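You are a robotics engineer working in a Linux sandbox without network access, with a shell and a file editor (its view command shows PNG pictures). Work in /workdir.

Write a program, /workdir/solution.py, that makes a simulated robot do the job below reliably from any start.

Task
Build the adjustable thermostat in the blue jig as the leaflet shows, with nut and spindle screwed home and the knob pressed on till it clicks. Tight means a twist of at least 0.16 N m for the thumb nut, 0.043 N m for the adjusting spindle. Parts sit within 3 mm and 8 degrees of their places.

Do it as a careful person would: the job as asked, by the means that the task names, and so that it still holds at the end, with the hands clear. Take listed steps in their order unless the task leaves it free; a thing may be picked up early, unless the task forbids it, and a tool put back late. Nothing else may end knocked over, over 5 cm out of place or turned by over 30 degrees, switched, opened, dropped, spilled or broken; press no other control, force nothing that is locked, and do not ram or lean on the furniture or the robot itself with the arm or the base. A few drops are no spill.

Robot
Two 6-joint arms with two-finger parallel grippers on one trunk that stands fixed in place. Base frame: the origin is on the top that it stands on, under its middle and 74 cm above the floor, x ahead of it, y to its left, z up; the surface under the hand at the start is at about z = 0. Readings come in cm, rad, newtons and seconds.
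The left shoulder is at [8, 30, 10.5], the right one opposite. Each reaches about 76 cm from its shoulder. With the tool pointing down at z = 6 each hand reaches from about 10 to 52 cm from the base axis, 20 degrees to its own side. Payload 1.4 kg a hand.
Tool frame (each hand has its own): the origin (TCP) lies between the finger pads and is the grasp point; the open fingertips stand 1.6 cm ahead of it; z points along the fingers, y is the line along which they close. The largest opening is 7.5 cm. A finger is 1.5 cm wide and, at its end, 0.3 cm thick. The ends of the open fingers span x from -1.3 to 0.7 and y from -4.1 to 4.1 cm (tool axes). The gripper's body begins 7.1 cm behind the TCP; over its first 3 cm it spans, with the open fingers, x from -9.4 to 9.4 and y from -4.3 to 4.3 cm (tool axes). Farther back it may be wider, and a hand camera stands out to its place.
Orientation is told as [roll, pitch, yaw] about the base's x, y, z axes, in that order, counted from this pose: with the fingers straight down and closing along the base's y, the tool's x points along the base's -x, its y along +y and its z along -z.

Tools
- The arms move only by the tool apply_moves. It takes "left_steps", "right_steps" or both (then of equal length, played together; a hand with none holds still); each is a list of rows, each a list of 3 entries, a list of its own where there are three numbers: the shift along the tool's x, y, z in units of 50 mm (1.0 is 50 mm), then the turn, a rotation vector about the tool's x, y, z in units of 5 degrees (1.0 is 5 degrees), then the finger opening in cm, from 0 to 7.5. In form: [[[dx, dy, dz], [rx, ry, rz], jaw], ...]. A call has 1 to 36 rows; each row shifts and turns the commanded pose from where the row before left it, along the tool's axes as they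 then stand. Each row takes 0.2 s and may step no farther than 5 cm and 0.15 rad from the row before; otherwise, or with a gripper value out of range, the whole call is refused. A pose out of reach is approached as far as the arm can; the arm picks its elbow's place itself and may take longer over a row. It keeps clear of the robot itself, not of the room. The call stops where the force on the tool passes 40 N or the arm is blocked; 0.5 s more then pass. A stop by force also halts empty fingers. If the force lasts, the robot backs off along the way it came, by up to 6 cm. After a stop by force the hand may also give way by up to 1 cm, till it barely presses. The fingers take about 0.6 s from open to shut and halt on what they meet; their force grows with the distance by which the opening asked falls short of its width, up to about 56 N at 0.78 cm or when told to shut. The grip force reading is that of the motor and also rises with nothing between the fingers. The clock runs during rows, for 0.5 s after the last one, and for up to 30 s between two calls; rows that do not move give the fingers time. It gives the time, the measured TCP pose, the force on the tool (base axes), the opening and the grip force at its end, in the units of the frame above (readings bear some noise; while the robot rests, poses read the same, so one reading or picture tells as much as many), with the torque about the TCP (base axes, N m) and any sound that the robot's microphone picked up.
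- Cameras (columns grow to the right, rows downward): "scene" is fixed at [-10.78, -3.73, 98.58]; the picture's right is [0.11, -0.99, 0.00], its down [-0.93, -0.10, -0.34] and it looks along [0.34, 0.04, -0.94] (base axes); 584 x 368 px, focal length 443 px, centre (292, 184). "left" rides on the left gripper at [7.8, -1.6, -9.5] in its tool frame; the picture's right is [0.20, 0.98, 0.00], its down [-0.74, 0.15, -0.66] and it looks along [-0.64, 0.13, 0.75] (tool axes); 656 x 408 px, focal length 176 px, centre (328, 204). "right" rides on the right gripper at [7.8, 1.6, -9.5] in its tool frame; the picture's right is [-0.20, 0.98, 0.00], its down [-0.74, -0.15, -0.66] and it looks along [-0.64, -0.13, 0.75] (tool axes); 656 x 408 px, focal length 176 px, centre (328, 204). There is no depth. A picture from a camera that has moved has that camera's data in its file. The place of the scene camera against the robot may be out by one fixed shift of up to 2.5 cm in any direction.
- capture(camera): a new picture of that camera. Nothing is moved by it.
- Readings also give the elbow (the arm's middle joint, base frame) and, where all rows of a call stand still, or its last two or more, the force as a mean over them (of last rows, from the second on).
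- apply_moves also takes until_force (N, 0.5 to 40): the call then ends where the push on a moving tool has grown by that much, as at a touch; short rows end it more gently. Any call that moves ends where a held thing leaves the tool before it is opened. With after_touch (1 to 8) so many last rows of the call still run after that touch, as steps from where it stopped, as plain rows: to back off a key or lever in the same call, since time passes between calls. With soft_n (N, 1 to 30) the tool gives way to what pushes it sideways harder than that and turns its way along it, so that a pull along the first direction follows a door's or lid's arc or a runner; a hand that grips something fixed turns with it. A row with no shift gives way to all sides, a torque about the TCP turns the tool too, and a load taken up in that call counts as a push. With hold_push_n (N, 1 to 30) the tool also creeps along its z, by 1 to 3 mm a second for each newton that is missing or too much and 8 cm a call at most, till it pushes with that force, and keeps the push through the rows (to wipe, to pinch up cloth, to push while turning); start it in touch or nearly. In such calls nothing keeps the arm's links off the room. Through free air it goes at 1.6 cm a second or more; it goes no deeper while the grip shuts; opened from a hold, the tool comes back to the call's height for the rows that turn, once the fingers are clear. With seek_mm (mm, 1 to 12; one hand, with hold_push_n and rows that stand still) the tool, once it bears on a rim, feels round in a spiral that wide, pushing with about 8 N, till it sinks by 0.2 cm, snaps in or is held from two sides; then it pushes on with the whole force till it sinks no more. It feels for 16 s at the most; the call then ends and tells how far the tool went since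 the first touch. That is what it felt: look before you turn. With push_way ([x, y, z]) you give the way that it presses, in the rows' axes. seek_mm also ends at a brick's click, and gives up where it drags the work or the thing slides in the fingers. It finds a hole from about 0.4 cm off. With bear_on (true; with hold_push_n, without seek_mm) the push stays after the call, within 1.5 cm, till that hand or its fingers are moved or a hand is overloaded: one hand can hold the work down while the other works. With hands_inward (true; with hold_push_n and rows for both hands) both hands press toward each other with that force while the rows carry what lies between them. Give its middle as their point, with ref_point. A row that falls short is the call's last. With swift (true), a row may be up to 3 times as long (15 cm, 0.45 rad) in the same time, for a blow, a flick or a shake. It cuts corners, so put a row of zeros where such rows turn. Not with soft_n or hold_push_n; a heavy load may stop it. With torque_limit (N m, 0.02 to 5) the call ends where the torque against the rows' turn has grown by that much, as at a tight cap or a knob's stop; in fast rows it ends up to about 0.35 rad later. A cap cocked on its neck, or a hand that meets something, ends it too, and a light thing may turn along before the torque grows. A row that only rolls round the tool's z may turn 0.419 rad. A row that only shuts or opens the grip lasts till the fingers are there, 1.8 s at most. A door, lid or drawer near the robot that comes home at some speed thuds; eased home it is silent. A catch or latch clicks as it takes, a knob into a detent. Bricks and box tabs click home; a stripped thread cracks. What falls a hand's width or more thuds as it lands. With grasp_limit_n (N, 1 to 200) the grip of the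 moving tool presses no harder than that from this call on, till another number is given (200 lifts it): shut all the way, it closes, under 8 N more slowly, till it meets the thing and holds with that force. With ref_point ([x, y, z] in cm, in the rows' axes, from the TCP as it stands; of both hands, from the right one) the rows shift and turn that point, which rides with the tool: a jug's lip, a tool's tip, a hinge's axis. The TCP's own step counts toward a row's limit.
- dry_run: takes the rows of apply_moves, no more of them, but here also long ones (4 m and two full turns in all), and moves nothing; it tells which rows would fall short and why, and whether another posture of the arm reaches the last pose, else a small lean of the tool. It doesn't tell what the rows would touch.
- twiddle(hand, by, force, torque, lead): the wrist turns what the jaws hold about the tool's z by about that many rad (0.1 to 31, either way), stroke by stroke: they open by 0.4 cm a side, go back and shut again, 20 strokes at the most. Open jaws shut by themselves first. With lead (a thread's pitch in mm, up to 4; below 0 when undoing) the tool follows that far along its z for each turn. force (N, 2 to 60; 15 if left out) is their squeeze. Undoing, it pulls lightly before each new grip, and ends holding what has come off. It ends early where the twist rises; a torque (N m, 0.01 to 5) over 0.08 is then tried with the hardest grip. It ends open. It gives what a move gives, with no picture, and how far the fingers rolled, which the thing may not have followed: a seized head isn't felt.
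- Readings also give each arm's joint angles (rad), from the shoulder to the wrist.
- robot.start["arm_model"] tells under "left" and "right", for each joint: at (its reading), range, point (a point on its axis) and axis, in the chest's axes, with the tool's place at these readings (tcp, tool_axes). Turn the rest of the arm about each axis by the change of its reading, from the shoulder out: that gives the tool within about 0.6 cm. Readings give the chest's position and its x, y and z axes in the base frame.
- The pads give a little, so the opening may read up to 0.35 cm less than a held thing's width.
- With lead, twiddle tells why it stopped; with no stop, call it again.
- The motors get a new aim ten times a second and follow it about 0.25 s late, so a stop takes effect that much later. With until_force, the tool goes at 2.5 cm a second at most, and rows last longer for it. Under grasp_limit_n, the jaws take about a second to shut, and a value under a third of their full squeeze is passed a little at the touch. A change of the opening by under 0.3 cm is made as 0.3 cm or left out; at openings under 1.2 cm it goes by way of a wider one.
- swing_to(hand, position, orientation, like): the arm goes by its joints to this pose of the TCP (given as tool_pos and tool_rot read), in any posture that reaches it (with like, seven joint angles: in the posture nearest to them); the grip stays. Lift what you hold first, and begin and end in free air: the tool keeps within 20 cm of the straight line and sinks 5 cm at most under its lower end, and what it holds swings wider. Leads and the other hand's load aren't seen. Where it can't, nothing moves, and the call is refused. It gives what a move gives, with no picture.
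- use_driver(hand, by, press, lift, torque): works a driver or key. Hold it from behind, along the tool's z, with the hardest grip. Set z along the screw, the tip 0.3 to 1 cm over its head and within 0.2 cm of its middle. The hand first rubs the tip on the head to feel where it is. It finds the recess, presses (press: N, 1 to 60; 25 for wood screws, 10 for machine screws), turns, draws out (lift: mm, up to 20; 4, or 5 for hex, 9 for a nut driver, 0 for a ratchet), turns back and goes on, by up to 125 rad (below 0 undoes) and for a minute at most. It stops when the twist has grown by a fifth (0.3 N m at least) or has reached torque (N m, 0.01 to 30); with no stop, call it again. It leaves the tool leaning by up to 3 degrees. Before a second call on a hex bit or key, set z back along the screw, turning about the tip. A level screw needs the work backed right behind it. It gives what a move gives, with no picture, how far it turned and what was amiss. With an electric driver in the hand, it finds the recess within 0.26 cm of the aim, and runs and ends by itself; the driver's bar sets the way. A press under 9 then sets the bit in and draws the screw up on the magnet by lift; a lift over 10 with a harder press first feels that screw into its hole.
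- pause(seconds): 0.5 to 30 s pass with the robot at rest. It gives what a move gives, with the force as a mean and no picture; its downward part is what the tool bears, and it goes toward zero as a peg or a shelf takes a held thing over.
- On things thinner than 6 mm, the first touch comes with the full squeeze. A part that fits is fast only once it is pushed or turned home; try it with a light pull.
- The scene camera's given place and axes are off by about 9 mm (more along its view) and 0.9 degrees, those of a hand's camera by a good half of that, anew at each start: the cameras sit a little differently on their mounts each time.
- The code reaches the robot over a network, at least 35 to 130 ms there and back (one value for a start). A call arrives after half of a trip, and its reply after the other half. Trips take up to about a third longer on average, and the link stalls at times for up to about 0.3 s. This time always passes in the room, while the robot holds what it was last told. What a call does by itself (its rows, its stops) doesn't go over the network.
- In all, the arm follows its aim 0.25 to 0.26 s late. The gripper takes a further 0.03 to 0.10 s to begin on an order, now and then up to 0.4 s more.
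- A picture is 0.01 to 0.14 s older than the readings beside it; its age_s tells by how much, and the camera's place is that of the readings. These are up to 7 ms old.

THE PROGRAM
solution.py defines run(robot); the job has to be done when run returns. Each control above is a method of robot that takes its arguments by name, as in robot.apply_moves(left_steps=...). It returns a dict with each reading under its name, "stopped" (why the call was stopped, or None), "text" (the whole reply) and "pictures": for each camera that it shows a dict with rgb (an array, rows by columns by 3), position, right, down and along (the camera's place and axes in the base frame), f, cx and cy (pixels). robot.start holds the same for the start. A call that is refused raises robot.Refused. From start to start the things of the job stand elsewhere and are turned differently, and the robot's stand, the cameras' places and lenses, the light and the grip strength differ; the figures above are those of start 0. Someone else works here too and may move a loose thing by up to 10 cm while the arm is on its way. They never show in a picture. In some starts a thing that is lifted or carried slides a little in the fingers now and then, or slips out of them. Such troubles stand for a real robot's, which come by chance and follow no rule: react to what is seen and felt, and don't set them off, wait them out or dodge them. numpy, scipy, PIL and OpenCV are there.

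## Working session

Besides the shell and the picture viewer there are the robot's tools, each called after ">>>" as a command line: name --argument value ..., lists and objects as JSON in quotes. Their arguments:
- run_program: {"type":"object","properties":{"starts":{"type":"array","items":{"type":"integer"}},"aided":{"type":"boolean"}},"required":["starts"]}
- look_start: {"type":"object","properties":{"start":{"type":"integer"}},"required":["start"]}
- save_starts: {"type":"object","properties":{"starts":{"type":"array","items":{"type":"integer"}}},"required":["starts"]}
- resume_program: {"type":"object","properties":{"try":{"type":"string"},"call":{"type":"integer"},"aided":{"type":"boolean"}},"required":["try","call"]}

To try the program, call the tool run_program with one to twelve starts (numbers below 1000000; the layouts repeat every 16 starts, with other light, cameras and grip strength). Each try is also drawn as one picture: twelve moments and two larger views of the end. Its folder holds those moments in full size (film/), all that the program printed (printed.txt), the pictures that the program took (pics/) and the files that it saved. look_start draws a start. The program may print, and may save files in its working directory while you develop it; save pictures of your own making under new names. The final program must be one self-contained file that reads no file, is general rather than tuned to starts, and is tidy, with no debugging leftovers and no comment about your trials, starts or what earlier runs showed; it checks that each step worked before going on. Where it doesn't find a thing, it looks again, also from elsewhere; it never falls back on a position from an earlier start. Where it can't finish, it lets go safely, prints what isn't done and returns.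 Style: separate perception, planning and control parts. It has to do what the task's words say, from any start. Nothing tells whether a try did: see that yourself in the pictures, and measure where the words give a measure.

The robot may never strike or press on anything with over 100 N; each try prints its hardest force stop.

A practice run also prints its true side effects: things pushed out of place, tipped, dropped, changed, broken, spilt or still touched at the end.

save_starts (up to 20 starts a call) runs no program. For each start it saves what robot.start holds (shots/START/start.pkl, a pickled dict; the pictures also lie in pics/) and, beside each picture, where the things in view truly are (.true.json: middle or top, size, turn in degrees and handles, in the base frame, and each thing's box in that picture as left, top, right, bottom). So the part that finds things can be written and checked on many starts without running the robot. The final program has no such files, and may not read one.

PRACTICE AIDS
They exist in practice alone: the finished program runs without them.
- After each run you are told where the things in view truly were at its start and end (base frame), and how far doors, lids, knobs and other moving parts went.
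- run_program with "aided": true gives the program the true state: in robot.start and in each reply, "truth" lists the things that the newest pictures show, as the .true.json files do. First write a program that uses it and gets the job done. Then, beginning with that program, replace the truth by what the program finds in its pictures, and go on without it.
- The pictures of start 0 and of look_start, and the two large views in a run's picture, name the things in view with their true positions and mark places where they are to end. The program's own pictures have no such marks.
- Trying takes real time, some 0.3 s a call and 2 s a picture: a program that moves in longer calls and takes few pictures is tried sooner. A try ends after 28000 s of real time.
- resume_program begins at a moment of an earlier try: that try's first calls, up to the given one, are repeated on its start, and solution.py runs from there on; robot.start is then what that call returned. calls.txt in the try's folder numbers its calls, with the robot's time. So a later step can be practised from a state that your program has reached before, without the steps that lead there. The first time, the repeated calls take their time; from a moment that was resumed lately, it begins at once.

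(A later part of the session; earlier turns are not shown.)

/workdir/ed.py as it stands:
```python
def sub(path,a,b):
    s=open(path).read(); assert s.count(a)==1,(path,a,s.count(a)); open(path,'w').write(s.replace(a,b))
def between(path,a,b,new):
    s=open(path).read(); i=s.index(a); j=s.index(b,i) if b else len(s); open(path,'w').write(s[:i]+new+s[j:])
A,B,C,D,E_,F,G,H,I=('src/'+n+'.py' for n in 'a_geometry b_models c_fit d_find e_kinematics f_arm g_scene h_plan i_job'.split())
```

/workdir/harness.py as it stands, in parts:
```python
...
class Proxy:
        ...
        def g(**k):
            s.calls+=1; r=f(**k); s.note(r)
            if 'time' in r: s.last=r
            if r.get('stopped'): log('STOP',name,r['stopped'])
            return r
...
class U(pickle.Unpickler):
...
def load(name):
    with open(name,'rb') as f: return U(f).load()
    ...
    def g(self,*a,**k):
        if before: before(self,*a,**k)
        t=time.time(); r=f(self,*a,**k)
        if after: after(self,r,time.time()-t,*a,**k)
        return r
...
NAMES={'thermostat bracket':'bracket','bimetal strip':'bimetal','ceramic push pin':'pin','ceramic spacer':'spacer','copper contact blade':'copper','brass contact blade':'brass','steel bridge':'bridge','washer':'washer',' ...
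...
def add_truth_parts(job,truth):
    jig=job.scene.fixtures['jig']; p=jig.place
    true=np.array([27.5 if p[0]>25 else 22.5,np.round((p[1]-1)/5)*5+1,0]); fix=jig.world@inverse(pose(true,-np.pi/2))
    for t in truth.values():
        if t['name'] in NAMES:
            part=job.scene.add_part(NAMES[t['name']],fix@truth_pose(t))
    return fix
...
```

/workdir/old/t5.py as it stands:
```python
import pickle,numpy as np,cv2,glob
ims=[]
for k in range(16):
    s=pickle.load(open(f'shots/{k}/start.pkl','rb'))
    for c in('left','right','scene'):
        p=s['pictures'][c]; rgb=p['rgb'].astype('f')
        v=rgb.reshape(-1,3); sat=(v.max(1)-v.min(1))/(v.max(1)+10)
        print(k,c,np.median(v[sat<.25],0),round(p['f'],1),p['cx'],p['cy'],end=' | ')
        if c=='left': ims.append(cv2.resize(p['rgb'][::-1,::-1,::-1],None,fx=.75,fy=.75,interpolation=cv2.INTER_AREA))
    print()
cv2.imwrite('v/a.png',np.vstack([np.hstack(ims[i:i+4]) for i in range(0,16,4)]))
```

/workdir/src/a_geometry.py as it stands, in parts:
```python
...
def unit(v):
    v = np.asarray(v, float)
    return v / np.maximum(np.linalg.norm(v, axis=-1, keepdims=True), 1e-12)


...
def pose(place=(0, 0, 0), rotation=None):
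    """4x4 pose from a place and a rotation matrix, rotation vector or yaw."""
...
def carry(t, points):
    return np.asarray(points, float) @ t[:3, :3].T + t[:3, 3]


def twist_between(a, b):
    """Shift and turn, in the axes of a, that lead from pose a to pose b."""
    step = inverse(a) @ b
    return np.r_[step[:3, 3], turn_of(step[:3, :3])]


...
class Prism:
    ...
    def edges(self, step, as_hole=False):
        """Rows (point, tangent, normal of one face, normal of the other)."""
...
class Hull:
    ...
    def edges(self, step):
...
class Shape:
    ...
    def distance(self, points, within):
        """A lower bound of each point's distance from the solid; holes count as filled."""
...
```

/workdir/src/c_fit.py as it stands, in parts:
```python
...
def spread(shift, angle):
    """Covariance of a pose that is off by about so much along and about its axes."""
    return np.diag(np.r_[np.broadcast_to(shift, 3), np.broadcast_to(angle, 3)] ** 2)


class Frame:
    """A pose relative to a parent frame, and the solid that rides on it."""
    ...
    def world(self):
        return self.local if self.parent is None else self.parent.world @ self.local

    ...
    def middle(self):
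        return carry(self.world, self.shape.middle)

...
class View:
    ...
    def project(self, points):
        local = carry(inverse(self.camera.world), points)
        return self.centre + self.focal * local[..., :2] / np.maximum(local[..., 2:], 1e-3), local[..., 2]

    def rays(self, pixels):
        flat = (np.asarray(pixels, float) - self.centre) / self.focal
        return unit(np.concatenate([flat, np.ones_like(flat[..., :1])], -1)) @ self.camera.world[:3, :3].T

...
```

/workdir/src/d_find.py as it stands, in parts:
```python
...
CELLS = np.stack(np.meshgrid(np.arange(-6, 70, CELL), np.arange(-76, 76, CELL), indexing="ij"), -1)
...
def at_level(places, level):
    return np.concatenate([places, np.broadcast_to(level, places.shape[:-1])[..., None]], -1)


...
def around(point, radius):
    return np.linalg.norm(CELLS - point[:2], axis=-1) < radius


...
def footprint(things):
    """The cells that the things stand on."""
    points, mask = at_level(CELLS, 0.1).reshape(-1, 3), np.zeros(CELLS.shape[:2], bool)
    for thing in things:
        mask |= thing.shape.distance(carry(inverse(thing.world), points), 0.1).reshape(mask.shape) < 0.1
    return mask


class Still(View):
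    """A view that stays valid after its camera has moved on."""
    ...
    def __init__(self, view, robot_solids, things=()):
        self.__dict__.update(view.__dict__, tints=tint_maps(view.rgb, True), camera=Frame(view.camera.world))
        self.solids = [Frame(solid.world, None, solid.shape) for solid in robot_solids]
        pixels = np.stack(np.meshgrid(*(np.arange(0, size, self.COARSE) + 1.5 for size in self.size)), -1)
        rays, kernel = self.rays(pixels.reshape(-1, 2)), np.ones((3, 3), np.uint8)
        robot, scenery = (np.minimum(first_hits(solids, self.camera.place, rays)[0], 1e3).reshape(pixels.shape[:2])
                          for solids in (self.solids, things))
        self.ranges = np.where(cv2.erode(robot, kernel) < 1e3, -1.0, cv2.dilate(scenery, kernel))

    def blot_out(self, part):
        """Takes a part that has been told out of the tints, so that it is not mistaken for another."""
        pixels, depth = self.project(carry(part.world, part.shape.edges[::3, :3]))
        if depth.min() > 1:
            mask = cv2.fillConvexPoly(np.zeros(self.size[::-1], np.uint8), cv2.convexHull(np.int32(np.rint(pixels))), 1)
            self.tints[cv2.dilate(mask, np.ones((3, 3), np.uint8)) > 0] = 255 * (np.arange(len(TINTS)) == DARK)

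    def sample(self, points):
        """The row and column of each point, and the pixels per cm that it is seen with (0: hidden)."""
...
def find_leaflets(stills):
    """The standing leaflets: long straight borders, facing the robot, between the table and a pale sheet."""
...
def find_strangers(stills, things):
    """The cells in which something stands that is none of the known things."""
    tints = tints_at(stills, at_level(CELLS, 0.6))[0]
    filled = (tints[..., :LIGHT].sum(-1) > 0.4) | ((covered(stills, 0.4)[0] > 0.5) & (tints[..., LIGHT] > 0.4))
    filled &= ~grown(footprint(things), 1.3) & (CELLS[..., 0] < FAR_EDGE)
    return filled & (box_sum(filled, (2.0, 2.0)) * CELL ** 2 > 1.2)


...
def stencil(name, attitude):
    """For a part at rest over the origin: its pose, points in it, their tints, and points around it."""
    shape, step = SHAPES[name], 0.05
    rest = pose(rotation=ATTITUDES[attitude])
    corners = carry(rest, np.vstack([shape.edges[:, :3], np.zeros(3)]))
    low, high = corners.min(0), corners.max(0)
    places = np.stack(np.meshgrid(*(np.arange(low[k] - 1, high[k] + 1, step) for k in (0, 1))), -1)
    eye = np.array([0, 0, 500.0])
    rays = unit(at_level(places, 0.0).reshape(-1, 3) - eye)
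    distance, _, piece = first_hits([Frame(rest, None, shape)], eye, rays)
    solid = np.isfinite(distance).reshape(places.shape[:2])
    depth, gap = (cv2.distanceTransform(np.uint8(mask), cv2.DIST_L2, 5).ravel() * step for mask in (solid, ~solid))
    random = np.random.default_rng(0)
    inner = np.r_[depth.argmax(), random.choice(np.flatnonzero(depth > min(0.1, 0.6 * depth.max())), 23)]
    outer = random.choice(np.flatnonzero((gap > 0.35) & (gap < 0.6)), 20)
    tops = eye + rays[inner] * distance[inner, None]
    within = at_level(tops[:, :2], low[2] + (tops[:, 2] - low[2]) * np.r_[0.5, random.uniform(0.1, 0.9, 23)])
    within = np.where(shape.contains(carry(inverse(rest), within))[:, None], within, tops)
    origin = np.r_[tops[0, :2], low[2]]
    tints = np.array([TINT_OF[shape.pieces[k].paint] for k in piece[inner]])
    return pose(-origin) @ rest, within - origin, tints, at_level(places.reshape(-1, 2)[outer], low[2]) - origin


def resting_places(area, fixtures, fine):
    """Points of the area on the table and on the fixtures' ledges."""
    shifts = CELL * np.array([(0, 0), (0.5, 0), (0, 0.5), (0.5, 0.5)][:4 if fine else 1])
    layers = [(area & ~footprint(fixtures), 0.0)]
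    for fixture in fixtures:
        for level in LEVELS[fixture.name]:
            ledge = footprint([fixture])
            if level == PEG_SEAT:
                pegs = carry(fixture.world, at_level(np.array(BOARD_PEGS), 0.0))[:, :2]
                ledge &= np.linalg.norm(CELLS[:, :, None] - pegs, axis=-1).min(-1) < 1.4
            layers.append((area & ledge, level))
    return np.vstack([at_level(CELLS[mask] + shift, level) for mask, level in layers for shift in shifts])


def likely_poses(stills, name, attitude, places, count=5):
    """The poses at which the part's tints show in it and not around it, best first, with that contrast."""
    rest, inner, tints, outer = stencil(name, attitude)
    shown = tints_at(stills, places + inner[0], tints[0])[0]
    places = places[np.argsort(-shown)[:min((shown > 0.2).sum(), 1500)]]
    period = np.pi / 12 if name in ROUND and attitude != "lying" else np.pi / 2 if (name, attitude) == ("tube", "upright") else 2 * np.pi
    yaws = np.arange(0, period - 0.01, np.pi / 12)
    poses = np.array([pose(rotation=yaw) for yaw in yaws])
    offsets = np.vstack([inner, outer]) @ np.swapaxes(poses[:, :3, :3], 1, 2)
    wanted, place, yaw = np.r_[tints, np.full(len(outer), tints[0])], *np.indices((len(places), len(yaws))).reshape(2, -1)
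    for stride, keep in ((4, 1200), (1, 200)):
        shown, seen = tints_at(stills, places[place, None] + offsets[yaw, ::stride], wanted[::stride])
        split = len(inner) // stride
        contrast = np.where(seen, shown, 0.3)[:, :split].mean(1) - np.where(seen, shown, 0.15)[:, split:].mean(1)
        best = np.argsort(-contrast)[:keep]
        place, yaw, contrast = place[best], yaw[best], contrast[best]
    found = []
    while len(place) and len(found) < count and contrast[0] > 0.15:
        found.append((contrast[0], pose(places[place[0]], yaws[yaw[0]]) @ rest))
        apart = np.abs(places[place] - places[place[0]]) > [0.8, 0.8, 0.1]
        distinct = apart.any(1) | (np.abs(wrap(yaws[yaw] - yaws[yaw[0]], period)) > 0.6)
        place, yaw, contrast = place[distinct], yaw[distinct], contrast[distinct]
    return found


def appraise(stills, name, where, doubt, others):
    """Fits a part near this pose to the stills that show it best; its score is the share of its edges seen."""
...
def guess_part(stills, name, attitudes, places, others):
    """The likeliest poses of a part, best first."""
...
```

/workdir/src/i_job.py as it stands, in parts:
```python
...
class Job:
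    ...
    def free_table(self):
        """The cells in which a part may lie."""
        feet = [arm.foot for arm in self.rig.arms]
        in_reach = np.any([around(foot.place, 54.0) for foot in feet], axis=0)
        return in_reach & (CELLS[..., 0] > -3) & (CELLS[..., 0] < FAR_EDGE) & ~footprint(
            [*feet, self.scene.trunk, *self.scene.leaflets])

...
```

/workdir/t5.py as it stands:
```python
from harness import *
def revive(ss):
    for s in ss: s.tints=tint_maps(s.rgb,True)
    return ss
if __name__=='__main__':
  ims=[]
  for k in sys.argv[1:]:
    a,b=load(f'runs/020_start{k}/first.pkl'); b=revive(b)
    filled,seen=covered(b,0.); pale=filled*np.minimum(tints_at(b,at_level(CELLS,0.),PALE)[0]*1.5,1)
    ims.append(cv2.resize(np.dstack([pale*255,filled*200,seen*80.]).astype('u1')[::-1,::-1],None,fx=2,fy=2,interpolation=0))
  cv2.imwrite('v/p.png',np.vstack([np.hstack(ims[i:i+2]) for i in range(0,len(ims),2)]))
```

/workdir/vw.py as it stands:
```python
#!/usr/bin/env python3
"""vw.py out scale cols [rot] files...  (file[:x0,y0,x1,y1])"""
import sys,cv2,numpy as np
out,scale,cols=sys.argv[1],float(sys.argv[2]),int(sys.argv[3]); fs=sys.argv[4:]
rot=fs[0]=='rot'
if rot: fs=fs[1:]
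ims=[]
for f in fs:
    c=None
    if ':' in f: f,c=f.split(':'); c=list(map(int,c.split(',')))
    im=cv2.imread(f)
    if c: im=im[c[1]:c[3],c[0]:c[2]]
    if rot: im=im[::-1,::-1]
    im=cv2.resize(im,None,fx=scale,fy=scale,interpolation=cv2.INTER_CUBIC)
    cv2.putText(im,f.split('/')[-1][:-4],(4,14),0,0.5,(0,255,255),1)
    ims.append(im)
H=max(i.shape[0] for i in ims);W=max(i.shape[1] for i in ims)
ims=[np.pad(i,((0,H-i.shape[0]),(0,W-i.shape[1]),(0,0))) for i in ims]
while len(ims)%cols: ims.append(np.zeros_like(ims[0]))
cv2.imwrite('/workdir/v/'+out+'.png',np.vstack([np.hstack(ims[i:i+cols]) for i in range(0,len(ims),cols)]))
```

```bash
cd /workdir && sed -i '/print(round(best\[0\],2),end/d' src/d_find.py && cat > t4.py <<'E'
from t5 import *
def true_parts(job,truth):
    job.scene.parts=[]; add_truth_parts(job,truth); tp=job.scene.parts; job.scene.parts=[]; return tp
ims=[]
for k in sys.argv[2:]:
    a,b,job,truth=load(f'runs/{sys.argv[1]}_start{k}/stills.pkl'); stills=revive(b); fx=list(job.scene.fixtures.values()); tp=true_parts(job,truth)
    ls=job.scene.leaflets=find_leaflets(revive(a)); del a
    area=job.free_table()&around(job.scene.fixtures['jig'].place+[0,-8,0],40); t=time.time()
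    pl={f:resting_places(area,fx,f) for f in (0,1)}; known=[]; out=[]
    for n in 'bracket bridge bimetal copper brass spindle spacer spacer spacer ring nut knob washer tube pin'.split():
        gs=guess_part(stills,n,['lying' if n=='spindle' else 'upright'],pl[n in ROUND and n!='spindle' or n=='tube'],fx+known+ls)
        def ok(g):
            return any(np.linalg.norm(p.place-g.where[:3,3])<1.3 and (n in ROUND and n!='spindle' or n=='tube' or abs(np.linalg.norm(twist_between(p.world,g.where)[3:]))<.35 or (n=='spindle' and p.world[:3,2]@g.where[:3,2]>.93)) for p in tp if p.name==n)
        F=lambda g:f'{g.score[0]*100:.0f},{g.score[1]*100:.0f}' if g else '-'
        good=next((g for g in gs if ok(g)),None); bad=next((g for g in gs if not ok(g)),None)
        out.append(f"{n[:4]}{'' if gs and gs[0] is good else '!!!'} {F(good)}/{F(bad)}")
        if gs:
            known.append(Frame(gs[0].where,None,SHAPES[n],n))
            for s in stills: s.blot_out(known[-1])
    print(k,f'{time.time()-t:.0f}s',' '.join(out))
    st=find_strangers(stills,fx+known+ls); seen=np.max([s.sample(at_level(CELLS,1.))[1] for s in stills],0)
    im=np.dstack([np.minimum(seen*12,120)*area,footprint(fx+known+ls)*150,st*255]).astype('u1')
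    for t in truth.values():
        if 'stiff' in t['name']: im[around(np.array(t['centre']),.6)]=255
    ims.append(cv2.resize(im[::-1,::-1],None,fx=2,fy=2,interpolation=0))
cv2.imwrite('v/p.png',np.vstack([np.hstack(ims[i:i+2]) for i in range(0,len(ims),2)]))
E
./py t4.py 020 0 2 3 6 7 8
```

```text
0 9s brac 84,84/62,69 brid 94,94/75,81 bime 97,52/64,41 copp 98,76/59,72 bras 98,94/81,85 spin 83,76/68,65 spac 95,78/12,46 spac 90,72/12,46 spac 94,66/12,46 ring 95,72/- nut 64,65/39,66 knob!!! -/14,52 wash 94,93/32,47 tube 90,64/0,72 pin!!! -/67,73
2 11s brac 98,80/75,81 brid 91,80/71,77 bime!!! -/39,32 copp 96,66/70,60 bras 95,83/84,74 spin 79,59/43,60 spac 93,74/17,22 spac 94,60/28,15 spac!!! -/23,23 ring 92,80/- nut 64,73/40,47 knob 81,23/0,29 wash 73,43/31,53 tube 83,63/25,30 pin 70,61/42,64
3 8s brac 93,79/68,71 brid 92,96/71,85 bime 98,73/48,52 copp 95,71/73,59 bras 98,93/79,85 spin 88,81/40,69 spac 87,77/33,51 spac 94,64/33,51 spac 95,55/63,58 ring 82,69/30,19 nut 68,80/54,36 knob 30,31/10,23 wash 85,80/54,58 tube!!! -/73,45 pin!!! 78,44/63,64
6 12s brac 98,86/96,81 brid 97,94/80,86 bime!!! -/59,50 copp 97,78/72,72 bras 98,94/80,86 spin 83,81/58,79 spac 86,87/- spac 87,70/38,37 spac 94,62/44,31 ring 84,75/- nut 70,83/36,39 knob 94,21/30,29 wash 83,88/32,58 tube 78,49/42,47 pin 85,39/35,60
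7 11s brac 97,75/80,69 brid 79,90/64,79 bime 89,54/49,46 copp 87,73/67,68 bras 96,90/79,79 spin 85,78/54,68 spac 94,52/14,28 spac 87,52/27,30 spac 88,36/27,30 ring 98,59/- nut 54,70/36,59 knob 88,28/17,35 wash 82,72/45,34 tube 93,50/30,59 pin 87,66/48,79
8 11s brac 84,62/63,51 brid 96,89/71,82 bime 97,54/40,55 copp 96,66/72,58 bras 94,93/76,82 spin 92,87/67,84 spac 94,86/67,39 spac 96,73/67,39 spac 94,62/67,39 ring 91,66/- nut 69,73/55,49 knob 93,27/29,41 wash 72,91/64,41 tube!!! -/67,76 pin 82,69/66,67
```

View /workdir/v/p.png

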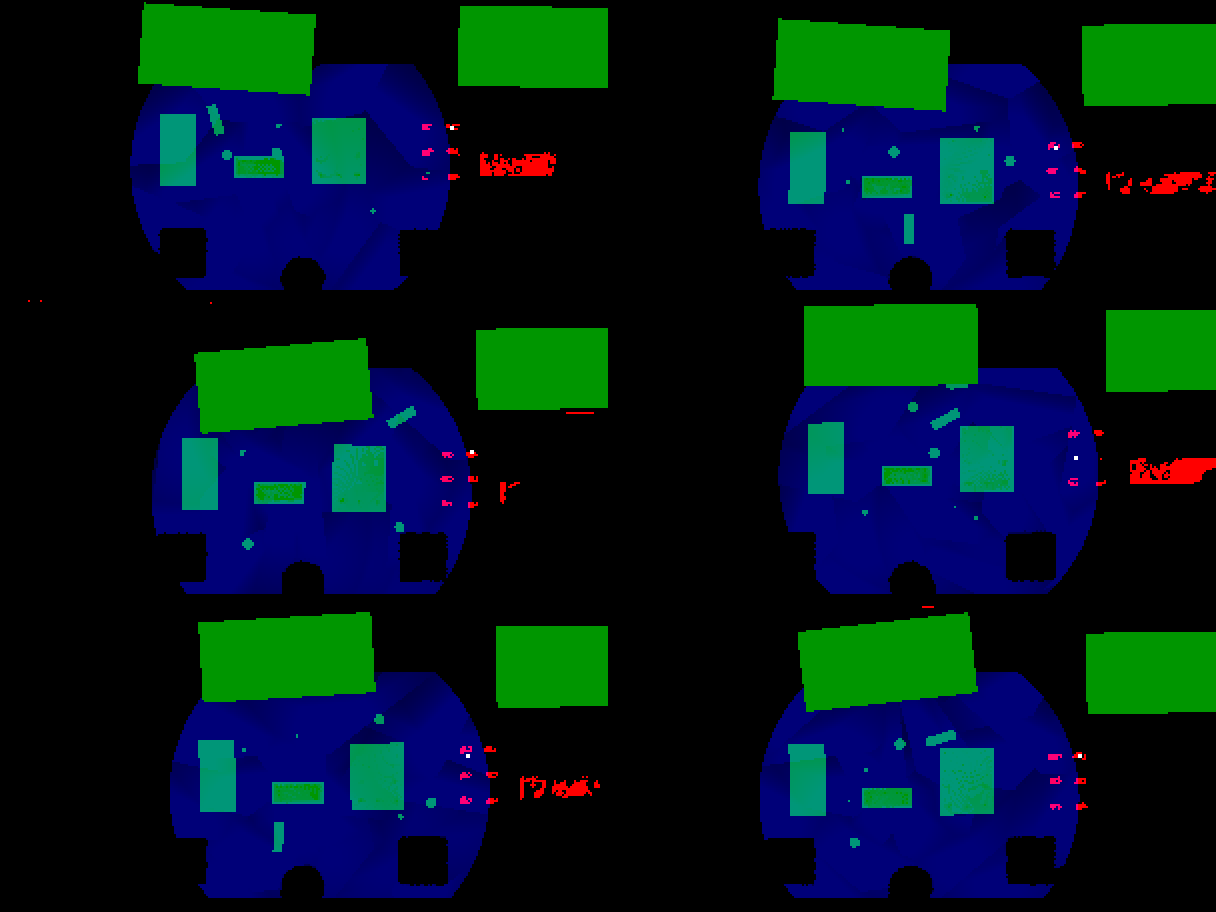

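```bash
cd /workdir && cat > t6.py <<'E'
from t5 import *
def true_parts(job,truth):
    job.scene.parts=[]; add_truth_parts(job,truth); tp=job.scene.parts; job.scene.parts=[]; return tp
rows=[]
for kn in sys.argv[2:]:
    k,n=kn.split(':')
    a,b,job,truth=load(f'runs/{sys.argv[1]}_start{k}/stills.pkl'); stills=revive(b); p=[p for p in true_parts(job,truth) if p.name==n][0]
    sh=np.array([s.sample(p.middle[None])[1][0] for s in stills]); ims=[]
    for i in np.argsort(-sh)[:5]:
        s=stills[i]; c=s.project(p.middle)[0]; R=45 if p.shape.radius>2.5 else 22
        M=np.float32([[R/90,0,c[0]-R],[0,R/90,c[1]-R]])
        im=cv2.warpAffine(s.rgb[:,:,::-1].astype('u1'),M,(180,180),flags=cv2.WARP_INVERSE_MAP|cv2.INTER_CUBIC)
        for q in s.project(carry(p.world,p.shape.edges[::6,:3]))[0]: cv2.circle(im,tuple(int(x) for x in (q-c+R)*90/R),0,(0,0,255))
        cv2.putText(im,f'{kn} {sh[i]:.0f}',(2,12),0,.45,(0,255,255)); ims.append(im)
    rows.append(np.hstack(ims))
cv2.imwrite('v/p.png',np.vstack(rows))
E
./py t6.py 020 0:knob 0:pin 3:tube 8:tube 6:bimetal 3:knob
```

```text
(no output)
```

View /workdir/v/p.png

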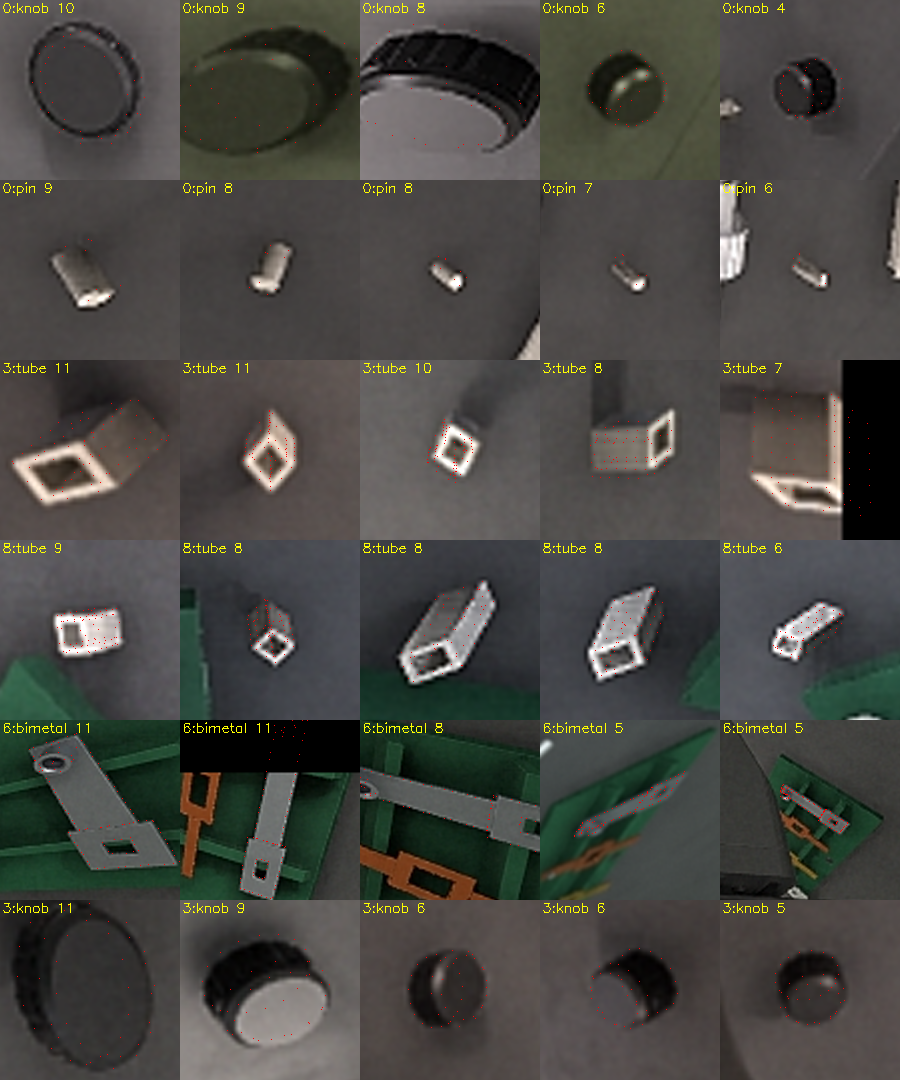

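```bash
cd /workdir && cat > /tmp/e.py <<'E'
from ed import *
sub(D,'''        self.ranges = np.where(cv2.erode(robot, kernel) < 1e3, -1.0, cv2.dilate(scenery, kernel))
''','''        self.ranges = np.where(cv2.erode(robot, kernel) < 1e3, -1.0, cv2.dilate(scenery, kernel))
        backed = cv2.resize(np.uint8(self.ranges < 1e3), self.size, interpolation=cv2.INTER_NEAREST)
        self.tints[..., LIGHT] += self.tints[..., DARK] // 4 * 3 * backed      # on a fixture, any grey stands out
        self.tints[..., BLACK] = cv2.dilate(self.tints[..., BLACK], kernel) * (1 - backed)
''')
between(D,"    random = np.random.default_rng(0)","def resting_places",'''    random = np.random.default_rng(0)
    inner = np.r_[depth.argmax(), random.choice(np.flatnonzero(depth > min(0.1, 0.6 * depth.max())), 23)]
    outer = random.choice(np.flatnonzero((gap > 0.35) & (gap < 0.6)), 20)
    tops = eye + rays[inner] * distance[inner, None]
    level = np.median(tops[:, 2])
    if name == "knob":      # its ends shine like the table
        tops[:, 2] = low[2] + random.uniform(0.1, 0.6, 24) * (level - low[2])
    origin = np.r_[tops[0, :2], low[2]]
    tints = np.array([TINT_OF[shape.pieces[k].paint] for k in piece[inner]])
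    return pose(-origin) @ rest, tops - origin, tints, at_level(places.reshape(-1, 2)[outer], level) - origin


''')
sub(D,"(shown > 0.2).sum(), 1500","(shown > 0.08).sum(), 2000")
sub(D,"for stride, keep in ((4, 1200), (1, 200)):","for stride, keep in ((4, 1500), (1, 500)):")
sub(D,"contrast[0] > 0.15:","contrast[0] > 0.08:")
E
./py /tmp/e.py && cat > t7.py <<'E'
from t5 import *
def true_parts(job,truth):
    job.scene.parts=[]; add_truth_parts(job,truth); tp=job.scene.parts; job.scene.parts=[]; return tp
for k in sys.argv[2:]:
    a,b,job,truth=load(f'runs/{sys.argv[1]}_start{k}/stills.pkl'); fx=list(job.scene.fixtures.values()); tp=true_parts(job,truth)
    ls=job.scene.leaflets=find_leaflets(revive(a)); del a; stills=[Still(s,s.solids,fx+ls) for s in b]
    area=job.free_table()&around(job.scene.fixtures['jig'].place+[0,-8,0],40); t=time.time()
    pl={f:resting_places(area,fx,f) for f in (0,1)}; out=[]
    for n in 'bracket bridge bimetal copper brass spindle spacer ring nut knob washer tube pin'.split():
        gs=likely_poses(stills,n,'lying' if n=='spindle' else 'upright',pl[n in ROUND and n!='spindle' or n=='tube'],30)
        for p in tp:
            if p.name!=n: continue
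            ok=[i for i,(c,w) in enumerate(gs) if np.linalg.norm(p.place-w[:3,3])<1.0 and (n in ROUND and n!='spindle' or n=='tube' or abs(np.linalg.norm(twist_between(p.world,w)[3:]))<.35 or (n=='spindle' and p.world[:3,2]@w[:3,2]>.93))]
            out.append(f"{n[:4]} "+(f'{ok[0]}:{gs[ok[0]][0]*100:.0f}' if ok else '!!!'))
            for s in stills: s.blot_out(p)
    print(k,f'{time.time()-t:.0f}s',' '.join(out))
E
./py t7.py 020 0 2 3 6 7 8
```

```text
0 7s brac 0:82 brid 0:90 bime 0:75 copp 1:59 bras 0:81 spin 0:84 spac 2:80 spac 1:81 spac 0:82 ring 0:69 nut 0:83 knob 3:52 wash 0:92 tube 0:82 pin 0:95
2 8s brac 0:83 brid 1:76 bime 0:72 copp 0:68 bras 2:72 spin !!! spac 2:73 spac 0:84 spac 1:77 ring 0:79 nut 0:81 knob !!! wash 0:85 tube 0:67 pin 0:66
3 7s brac 1:72 brid 0:90 bime 0:74 copp 0:58 bras 0:93 spin 0:85 spac 2:64 spac 0:84 spac 1:66 ring 0:71 nut 0:93 knob 2:45 wash 0:85 tube 0:78 pin 2:73
6 8s brac 0:87 brid 1:85 bime 0:82 copp 0:59 bras 0:84 spin 0:89 spac 1:83 spac 0:88 spac 2:79 ring 0:71 nut 0:84 knob 27:35 wash 0:92 tube 0:88 pin 0:77
7 7s brac 0:78 brid 1:81 bime 0:78 copp 0:67 bras 0:87 spin 1:76 spac 0:74 spac 2:65 spac 1:72 ring 0:56 nut 0:79 knob 10:37 wash 0:84 tube 0:89 pin 0:93
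8 8s brac 4:65 brid 0:83 bime 0:84 copp 1:56 bras 0:91 spin 0:84 spac 0:79 spac 2:72 spac 1:78 ring 0:62 nut 0:71 knob 0:54 wash 0:75 tube 0:85 pin 0:89
```

```bash
cd /workdir && cat > /tmp/e.py <<'E'
from ed import *
sub(D,'''        tops[:, 2] = low[2] + random.uniform(0.1, 0.6, 24) * (level - low[2])
''','''        tops[:, 2], level = low[2] + random.uniform(0.1, 0.4, 24) * (level - low[2]), low[2]
''')
E
./py /tmp/e.py; ./py - <<'E'
from t5 import *
rows=[]
for k in '2','6','7':
    a,b,job,truth=load(f'runs/020_start{k}/stills.pkl'); fx=list(job.scene.fixtures.values()); job.scene.parts=[]; add_truth_parts(job,truth); tp=job.scene.parts
    ls=job.scene.leaflets=find_leaflets(revive(a)); del a; stills=[Still(s,s.solids,fx+ls) for s in b]
    area=job.free_table()&around(job.scene.fixtures['jig'].place+[0,-8,0],40)
    p=[p for p in tp if p.name=='knob'][0]
    gs=likely_poses(stills,'knob','upright',resting_places(area,fx,1),30)
    print(k,p.place,[(int(c*100),w[:3,3].round().astype(int).tolist()) for c,w in gs[:8]],[(i,c) for i,(c,w) in enumerate(gs) if np.linalg.norm(p.place-w[:3,3])<1])
    sh=np.array([s.sample(p.middle[None])[1][0] for s in stills]); ims=[]
    for i in np.argsort(-sh)[:4]:
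        s=stills[i]; c=s.project(p.middle)[0]; R=36
        M=np.float32([[R/60,0,c[0]-R],[0,R/60,c[1]-R]])
        for src in (s.rgb[:,:,::-1].astype('u1'),np.ascontiguousarray(s.tints[...,[BLACK]*3])):
            ims.append(cv2.warpAffine(src,M,(120,120),flags=cv2.WARP_INVERSE_MAP|cv2.INTER_CUBIC))
    rows.append(np.hstack(ims))
cv2.imwrite('v/p.png',np.vstack(rows))
E
```

```text
2 [32.05  4.26  0.  ] [(55, [31, 3, 0]), (43, [31, 4, 0]), (43, [5, 1, 0]), (42, [5, 0, 0]), (38, [5, 2, 0]), (36, [22, 12, 0]), (32, [22, -41, 0]), (32, [6, 0, 0])] []
6 [32.6  -5.79  0.  ] [(49, [32, -6, 0]), (41, [26, 7, 0]), (38, [37, -12, 0]), (37, [32, -46, 0]), (37, [24, -12, 0]), (36, [0, 5, 0]), (35, [36, -12, 0]), (35, [30, -12, 0])] [(0, np.float64(0.4908177627996858)), (16, np.float64(0.3034046543319299))]
7 [ 21.12 -32.1    0.  ] [(49, [21, -12, 0]), (49, [18, -23, 0]), (47, [20, -32, 0]), (40, [20, -12, 0]), (39, [22, -39, 0]), (35, [23, -12, 0]), (34, [20, -31, 0]), (33, [29, -46, 0])] [(2, np.float64(0.47484576270034373))]
```

View /workdir/v/p.png

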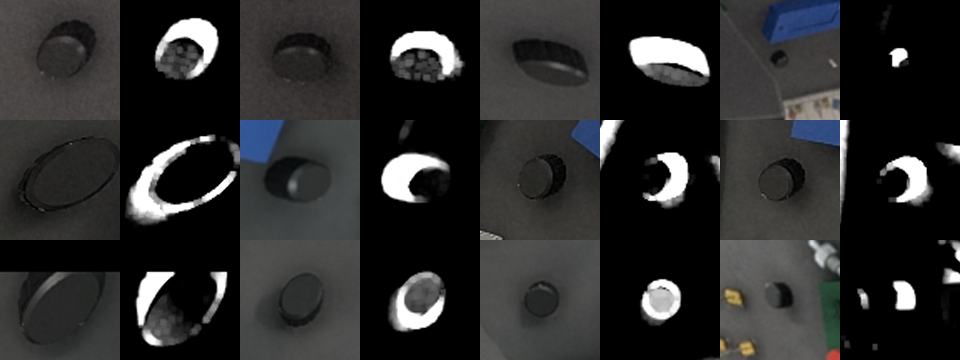

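```bash
cd /workdir && grep -A1 HEIGHT runs/019_start5/log.txt | grep -v '^--' | paste - - | sed -e 's/\[[0-9]* [0-9]*s\]//g' | cut -c1-250 | awk 'NR%3==0' ; ./py - <<'E'
from t5 import *
a,b,job,truth=load(f'runs/020_start0/stills.pkl')
print({NAMES[t['name']]:t['size'] for t in truth.values() if t['name'] in NAMES})
E
ls runs/019_start5 runs/019_start5/pics | head -30; ls runs/019_start5/dbg | wc -l; grep -n "look" runs/019_start5/log.txt | tail -42 | head -5 | cut -c1-200
```

```text
 HEIGHT 3.47	 TRUTH [('nut', [27.5, 3.1, 5.9], 162.0, 0, [5.3, 6.5]), ('spindle', [39.3, 9.8, 0.9], -35.0, 90, [0.0, 1.8])]
 HEIGHT 3.31	 TRUTH [('nut', [27.5, 3.1, 5.8], -127.0, 0, [5.2, 6.4]), ('spindle', [39.3, 9.8, 0.9], -35.0, 90, [0.0, 1.8])]
 HEIGHT 3.17	 TRUTH [('nut', [27.5, 3.1, 5.6], -44.0, 0, [5.0, 6.2]), ('spindle', [39.3, 9.8, 0.9], -35.0, 90, [0.0, 1.8])]
 HEIGHT 3.11	 TRUTH [('nut', [27.5, 3.1, 5.6], 67.0, 0, [5.0, 6.2]), ('spindle', [39.3, 9.8, 0.9], -35.0, 90, [0.0, 1.8])]
 HEIGHT 2.95	 TRUTH [('nut', [27.5, 3.1, 5.6], 2.0, 0, [5.0, 6.2]), ('spindle', [27.5, 0.3, 7.0], -77.0, 0, [4.7, 9.4])]
 HEIGHT 2.74	 TRUTH [('nut', [27.5, 3.1, 5.6], 2.0, 0, [5.0, 6.2]), ('spindle', [27.4, 0.3, 6.9], -9.0, 0, [4.5, 9.2])]
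 HEIGHT 2.59	 TRUTH [('nut', [27.5, 3.1, 5.6], 2.0, 0, [5.0, 6.2]), ('spindle', [27.5, 0.3, 6.7], 76.0, 0, [4.3, 9.0])]
 HEIGHT 2.50	 TRUTH [('nut', [28.5, -2.6, 5.9], -160.0, 0, [5.3, 6.5]), ('spindle', [27.7, 0.0, 6.9], 38.0, 0, [4.6, 9.3])]
{'bracket': [7.4, 2.2, 4.2], 'bimetal': [5.5, 1.8, 0.7], 'pin': [0.4, 0.4, 1.3], 'spacer': [2.2, 2.2, 0.6], 'copper': [6.5, 1.8, 0.4], 'brass': [7.4, 1.8, 0.4], 'bridge': [7.0, 1.8, 0.7], 'washer': [1.4, 1.4, 0.2], 'ring': [2.4, 2.4, 0.4], 'nut': [2.4, 2.4, 1.2], 'spindle': [1.8, 1.8, 4.7], 'knob': [2.6, 2.6, 1.7], 'tube': [0.9, 0.9, 2.1]}
runs/019_start5:
calls.txt
ck_11.pkl
ck_11a.pkl
ck_12a.pkl
data.pkl
dbg
film
film.png
log.txt
pics
printed.txt
solution.py

runs/019_start5/pics:
1400_left.json
1400_left.png
1411_left.json
1411_left.png
1413_left.json
1413_left.png
1418_left.json
1418_left.png
1420_left.json
1420_left.png
1422_left.json
1422_left.png
1433_left.json
1433_left.png
1434_right.json
121
251:[1695 1530s]   look80 spind=0.93/45 jig=0.91/256 r[-0.5 0.3 -0.0|1 1 -1] part [0.0 -0.0 0.0|1 -2 -0] sig [0.2 0.1 0.1|5 8 0]
253:[1697 1532s]   look81 spind=0.88/52 jig=0.86/263 r[0.3 0.1 0.1|-0 -0 1] part [-0.0 -0.0 -0.0|-0 1 0] sig [0.2 0.1 0.1|5 7 0]
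255:[1700 1534s]   look82 spind=0.95/57 jig=0.95/277 r[-0.4 0.0 -0.0|-0 -1 -1] part [-0.0 -0.0 -0.0|-1 1 -0] sig [0.2 0.1 0.1|4 7 0]
258:[1704 1582s]   look83 spind=0.82/45 jig=0.90/293 r[-2.1 0.2 0.1|6 -0 2] part [-0.0 0.0 -0.4|-6 -14 -0] sig [0.3 0.3 0.7|12 15 10]
259:[1707 1592s]   look84 spind=0.93/59 jig=0.92/266 r[-0.6 0.3 0.1|2 -1 0] part [-0.1 -0.0 0.2|2 2 -0] sig [0.3 0.3 0.2|10 9 10]
```

```bash
cd /workdir && ./py - <<'E'
from t5 import *
ims=[]
for k in '0','3','8':
    a,b,job,truth=load(f'runs/020_start{k}/stills.pkl'); fx=list(job.scene.fixtures.values()); job.scene.parts=[]; add_truth_parts(job,truth); tp=job.scene.parts
    p=[p for p in tp if p.name=='spindle'][0]; stills=revive(b)
    g=appraise(stills,'spindle',p.world,spread((.35,.35,.02),(.005,.005,.12)),fx)
    sh=np.array([s.sample(p.middle[None])[1][0] for s in stills])
    for i in np.argsort(-sh)[:2]:
        s=stills[i]; z,u=np.meshgrid(np.arange(-.5,5.2,.0125),np.arange(-1.2,1.2,.0125))
        ax=g.where[:3,2]; side=unit(np.cross(ax,s.camera.place-p.middle))
        P=g.where[:3,3]+z[...,None]*ax+u[...,None]*side
        im=cv2.remap(s.rgb[:,:,::-1].astype('u1'),np.float32(s.project(P)[0]),None,cv2.INTER_CUBIC)
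        for pc in p.shape.pieces:
            cv2.rectangle(im,(int((pc.low+.5)*80),int((1.2-pc.radii[0])*80)),(int((pc.high+.5)*80),int((1.2+pc.radii[0])*80)),(0,0,255),1)
        cv2.putText(im,f'{sh[i]:.0f} {unit(s.camera.place-p.middle)@ax:.2f}',(2,12),0,.45,(0,255,255)); ims.append(im)
cv2.imwrite('v/p.png',np.vstack([np.hstack(ims[i:i+2]) for i in range(0,len(ims),2)]))
E
./vw.py q 1 2 runs/019_start5/dbg/0084.jpg runs/019_start5/dbg/0100.jpg 2>/dev/null || python3 vw.py q 1 2 runs/019_start5/dbg/0084.jpg runs/019_start5/dbg/0100.jpg
```

```text
(no output)
```

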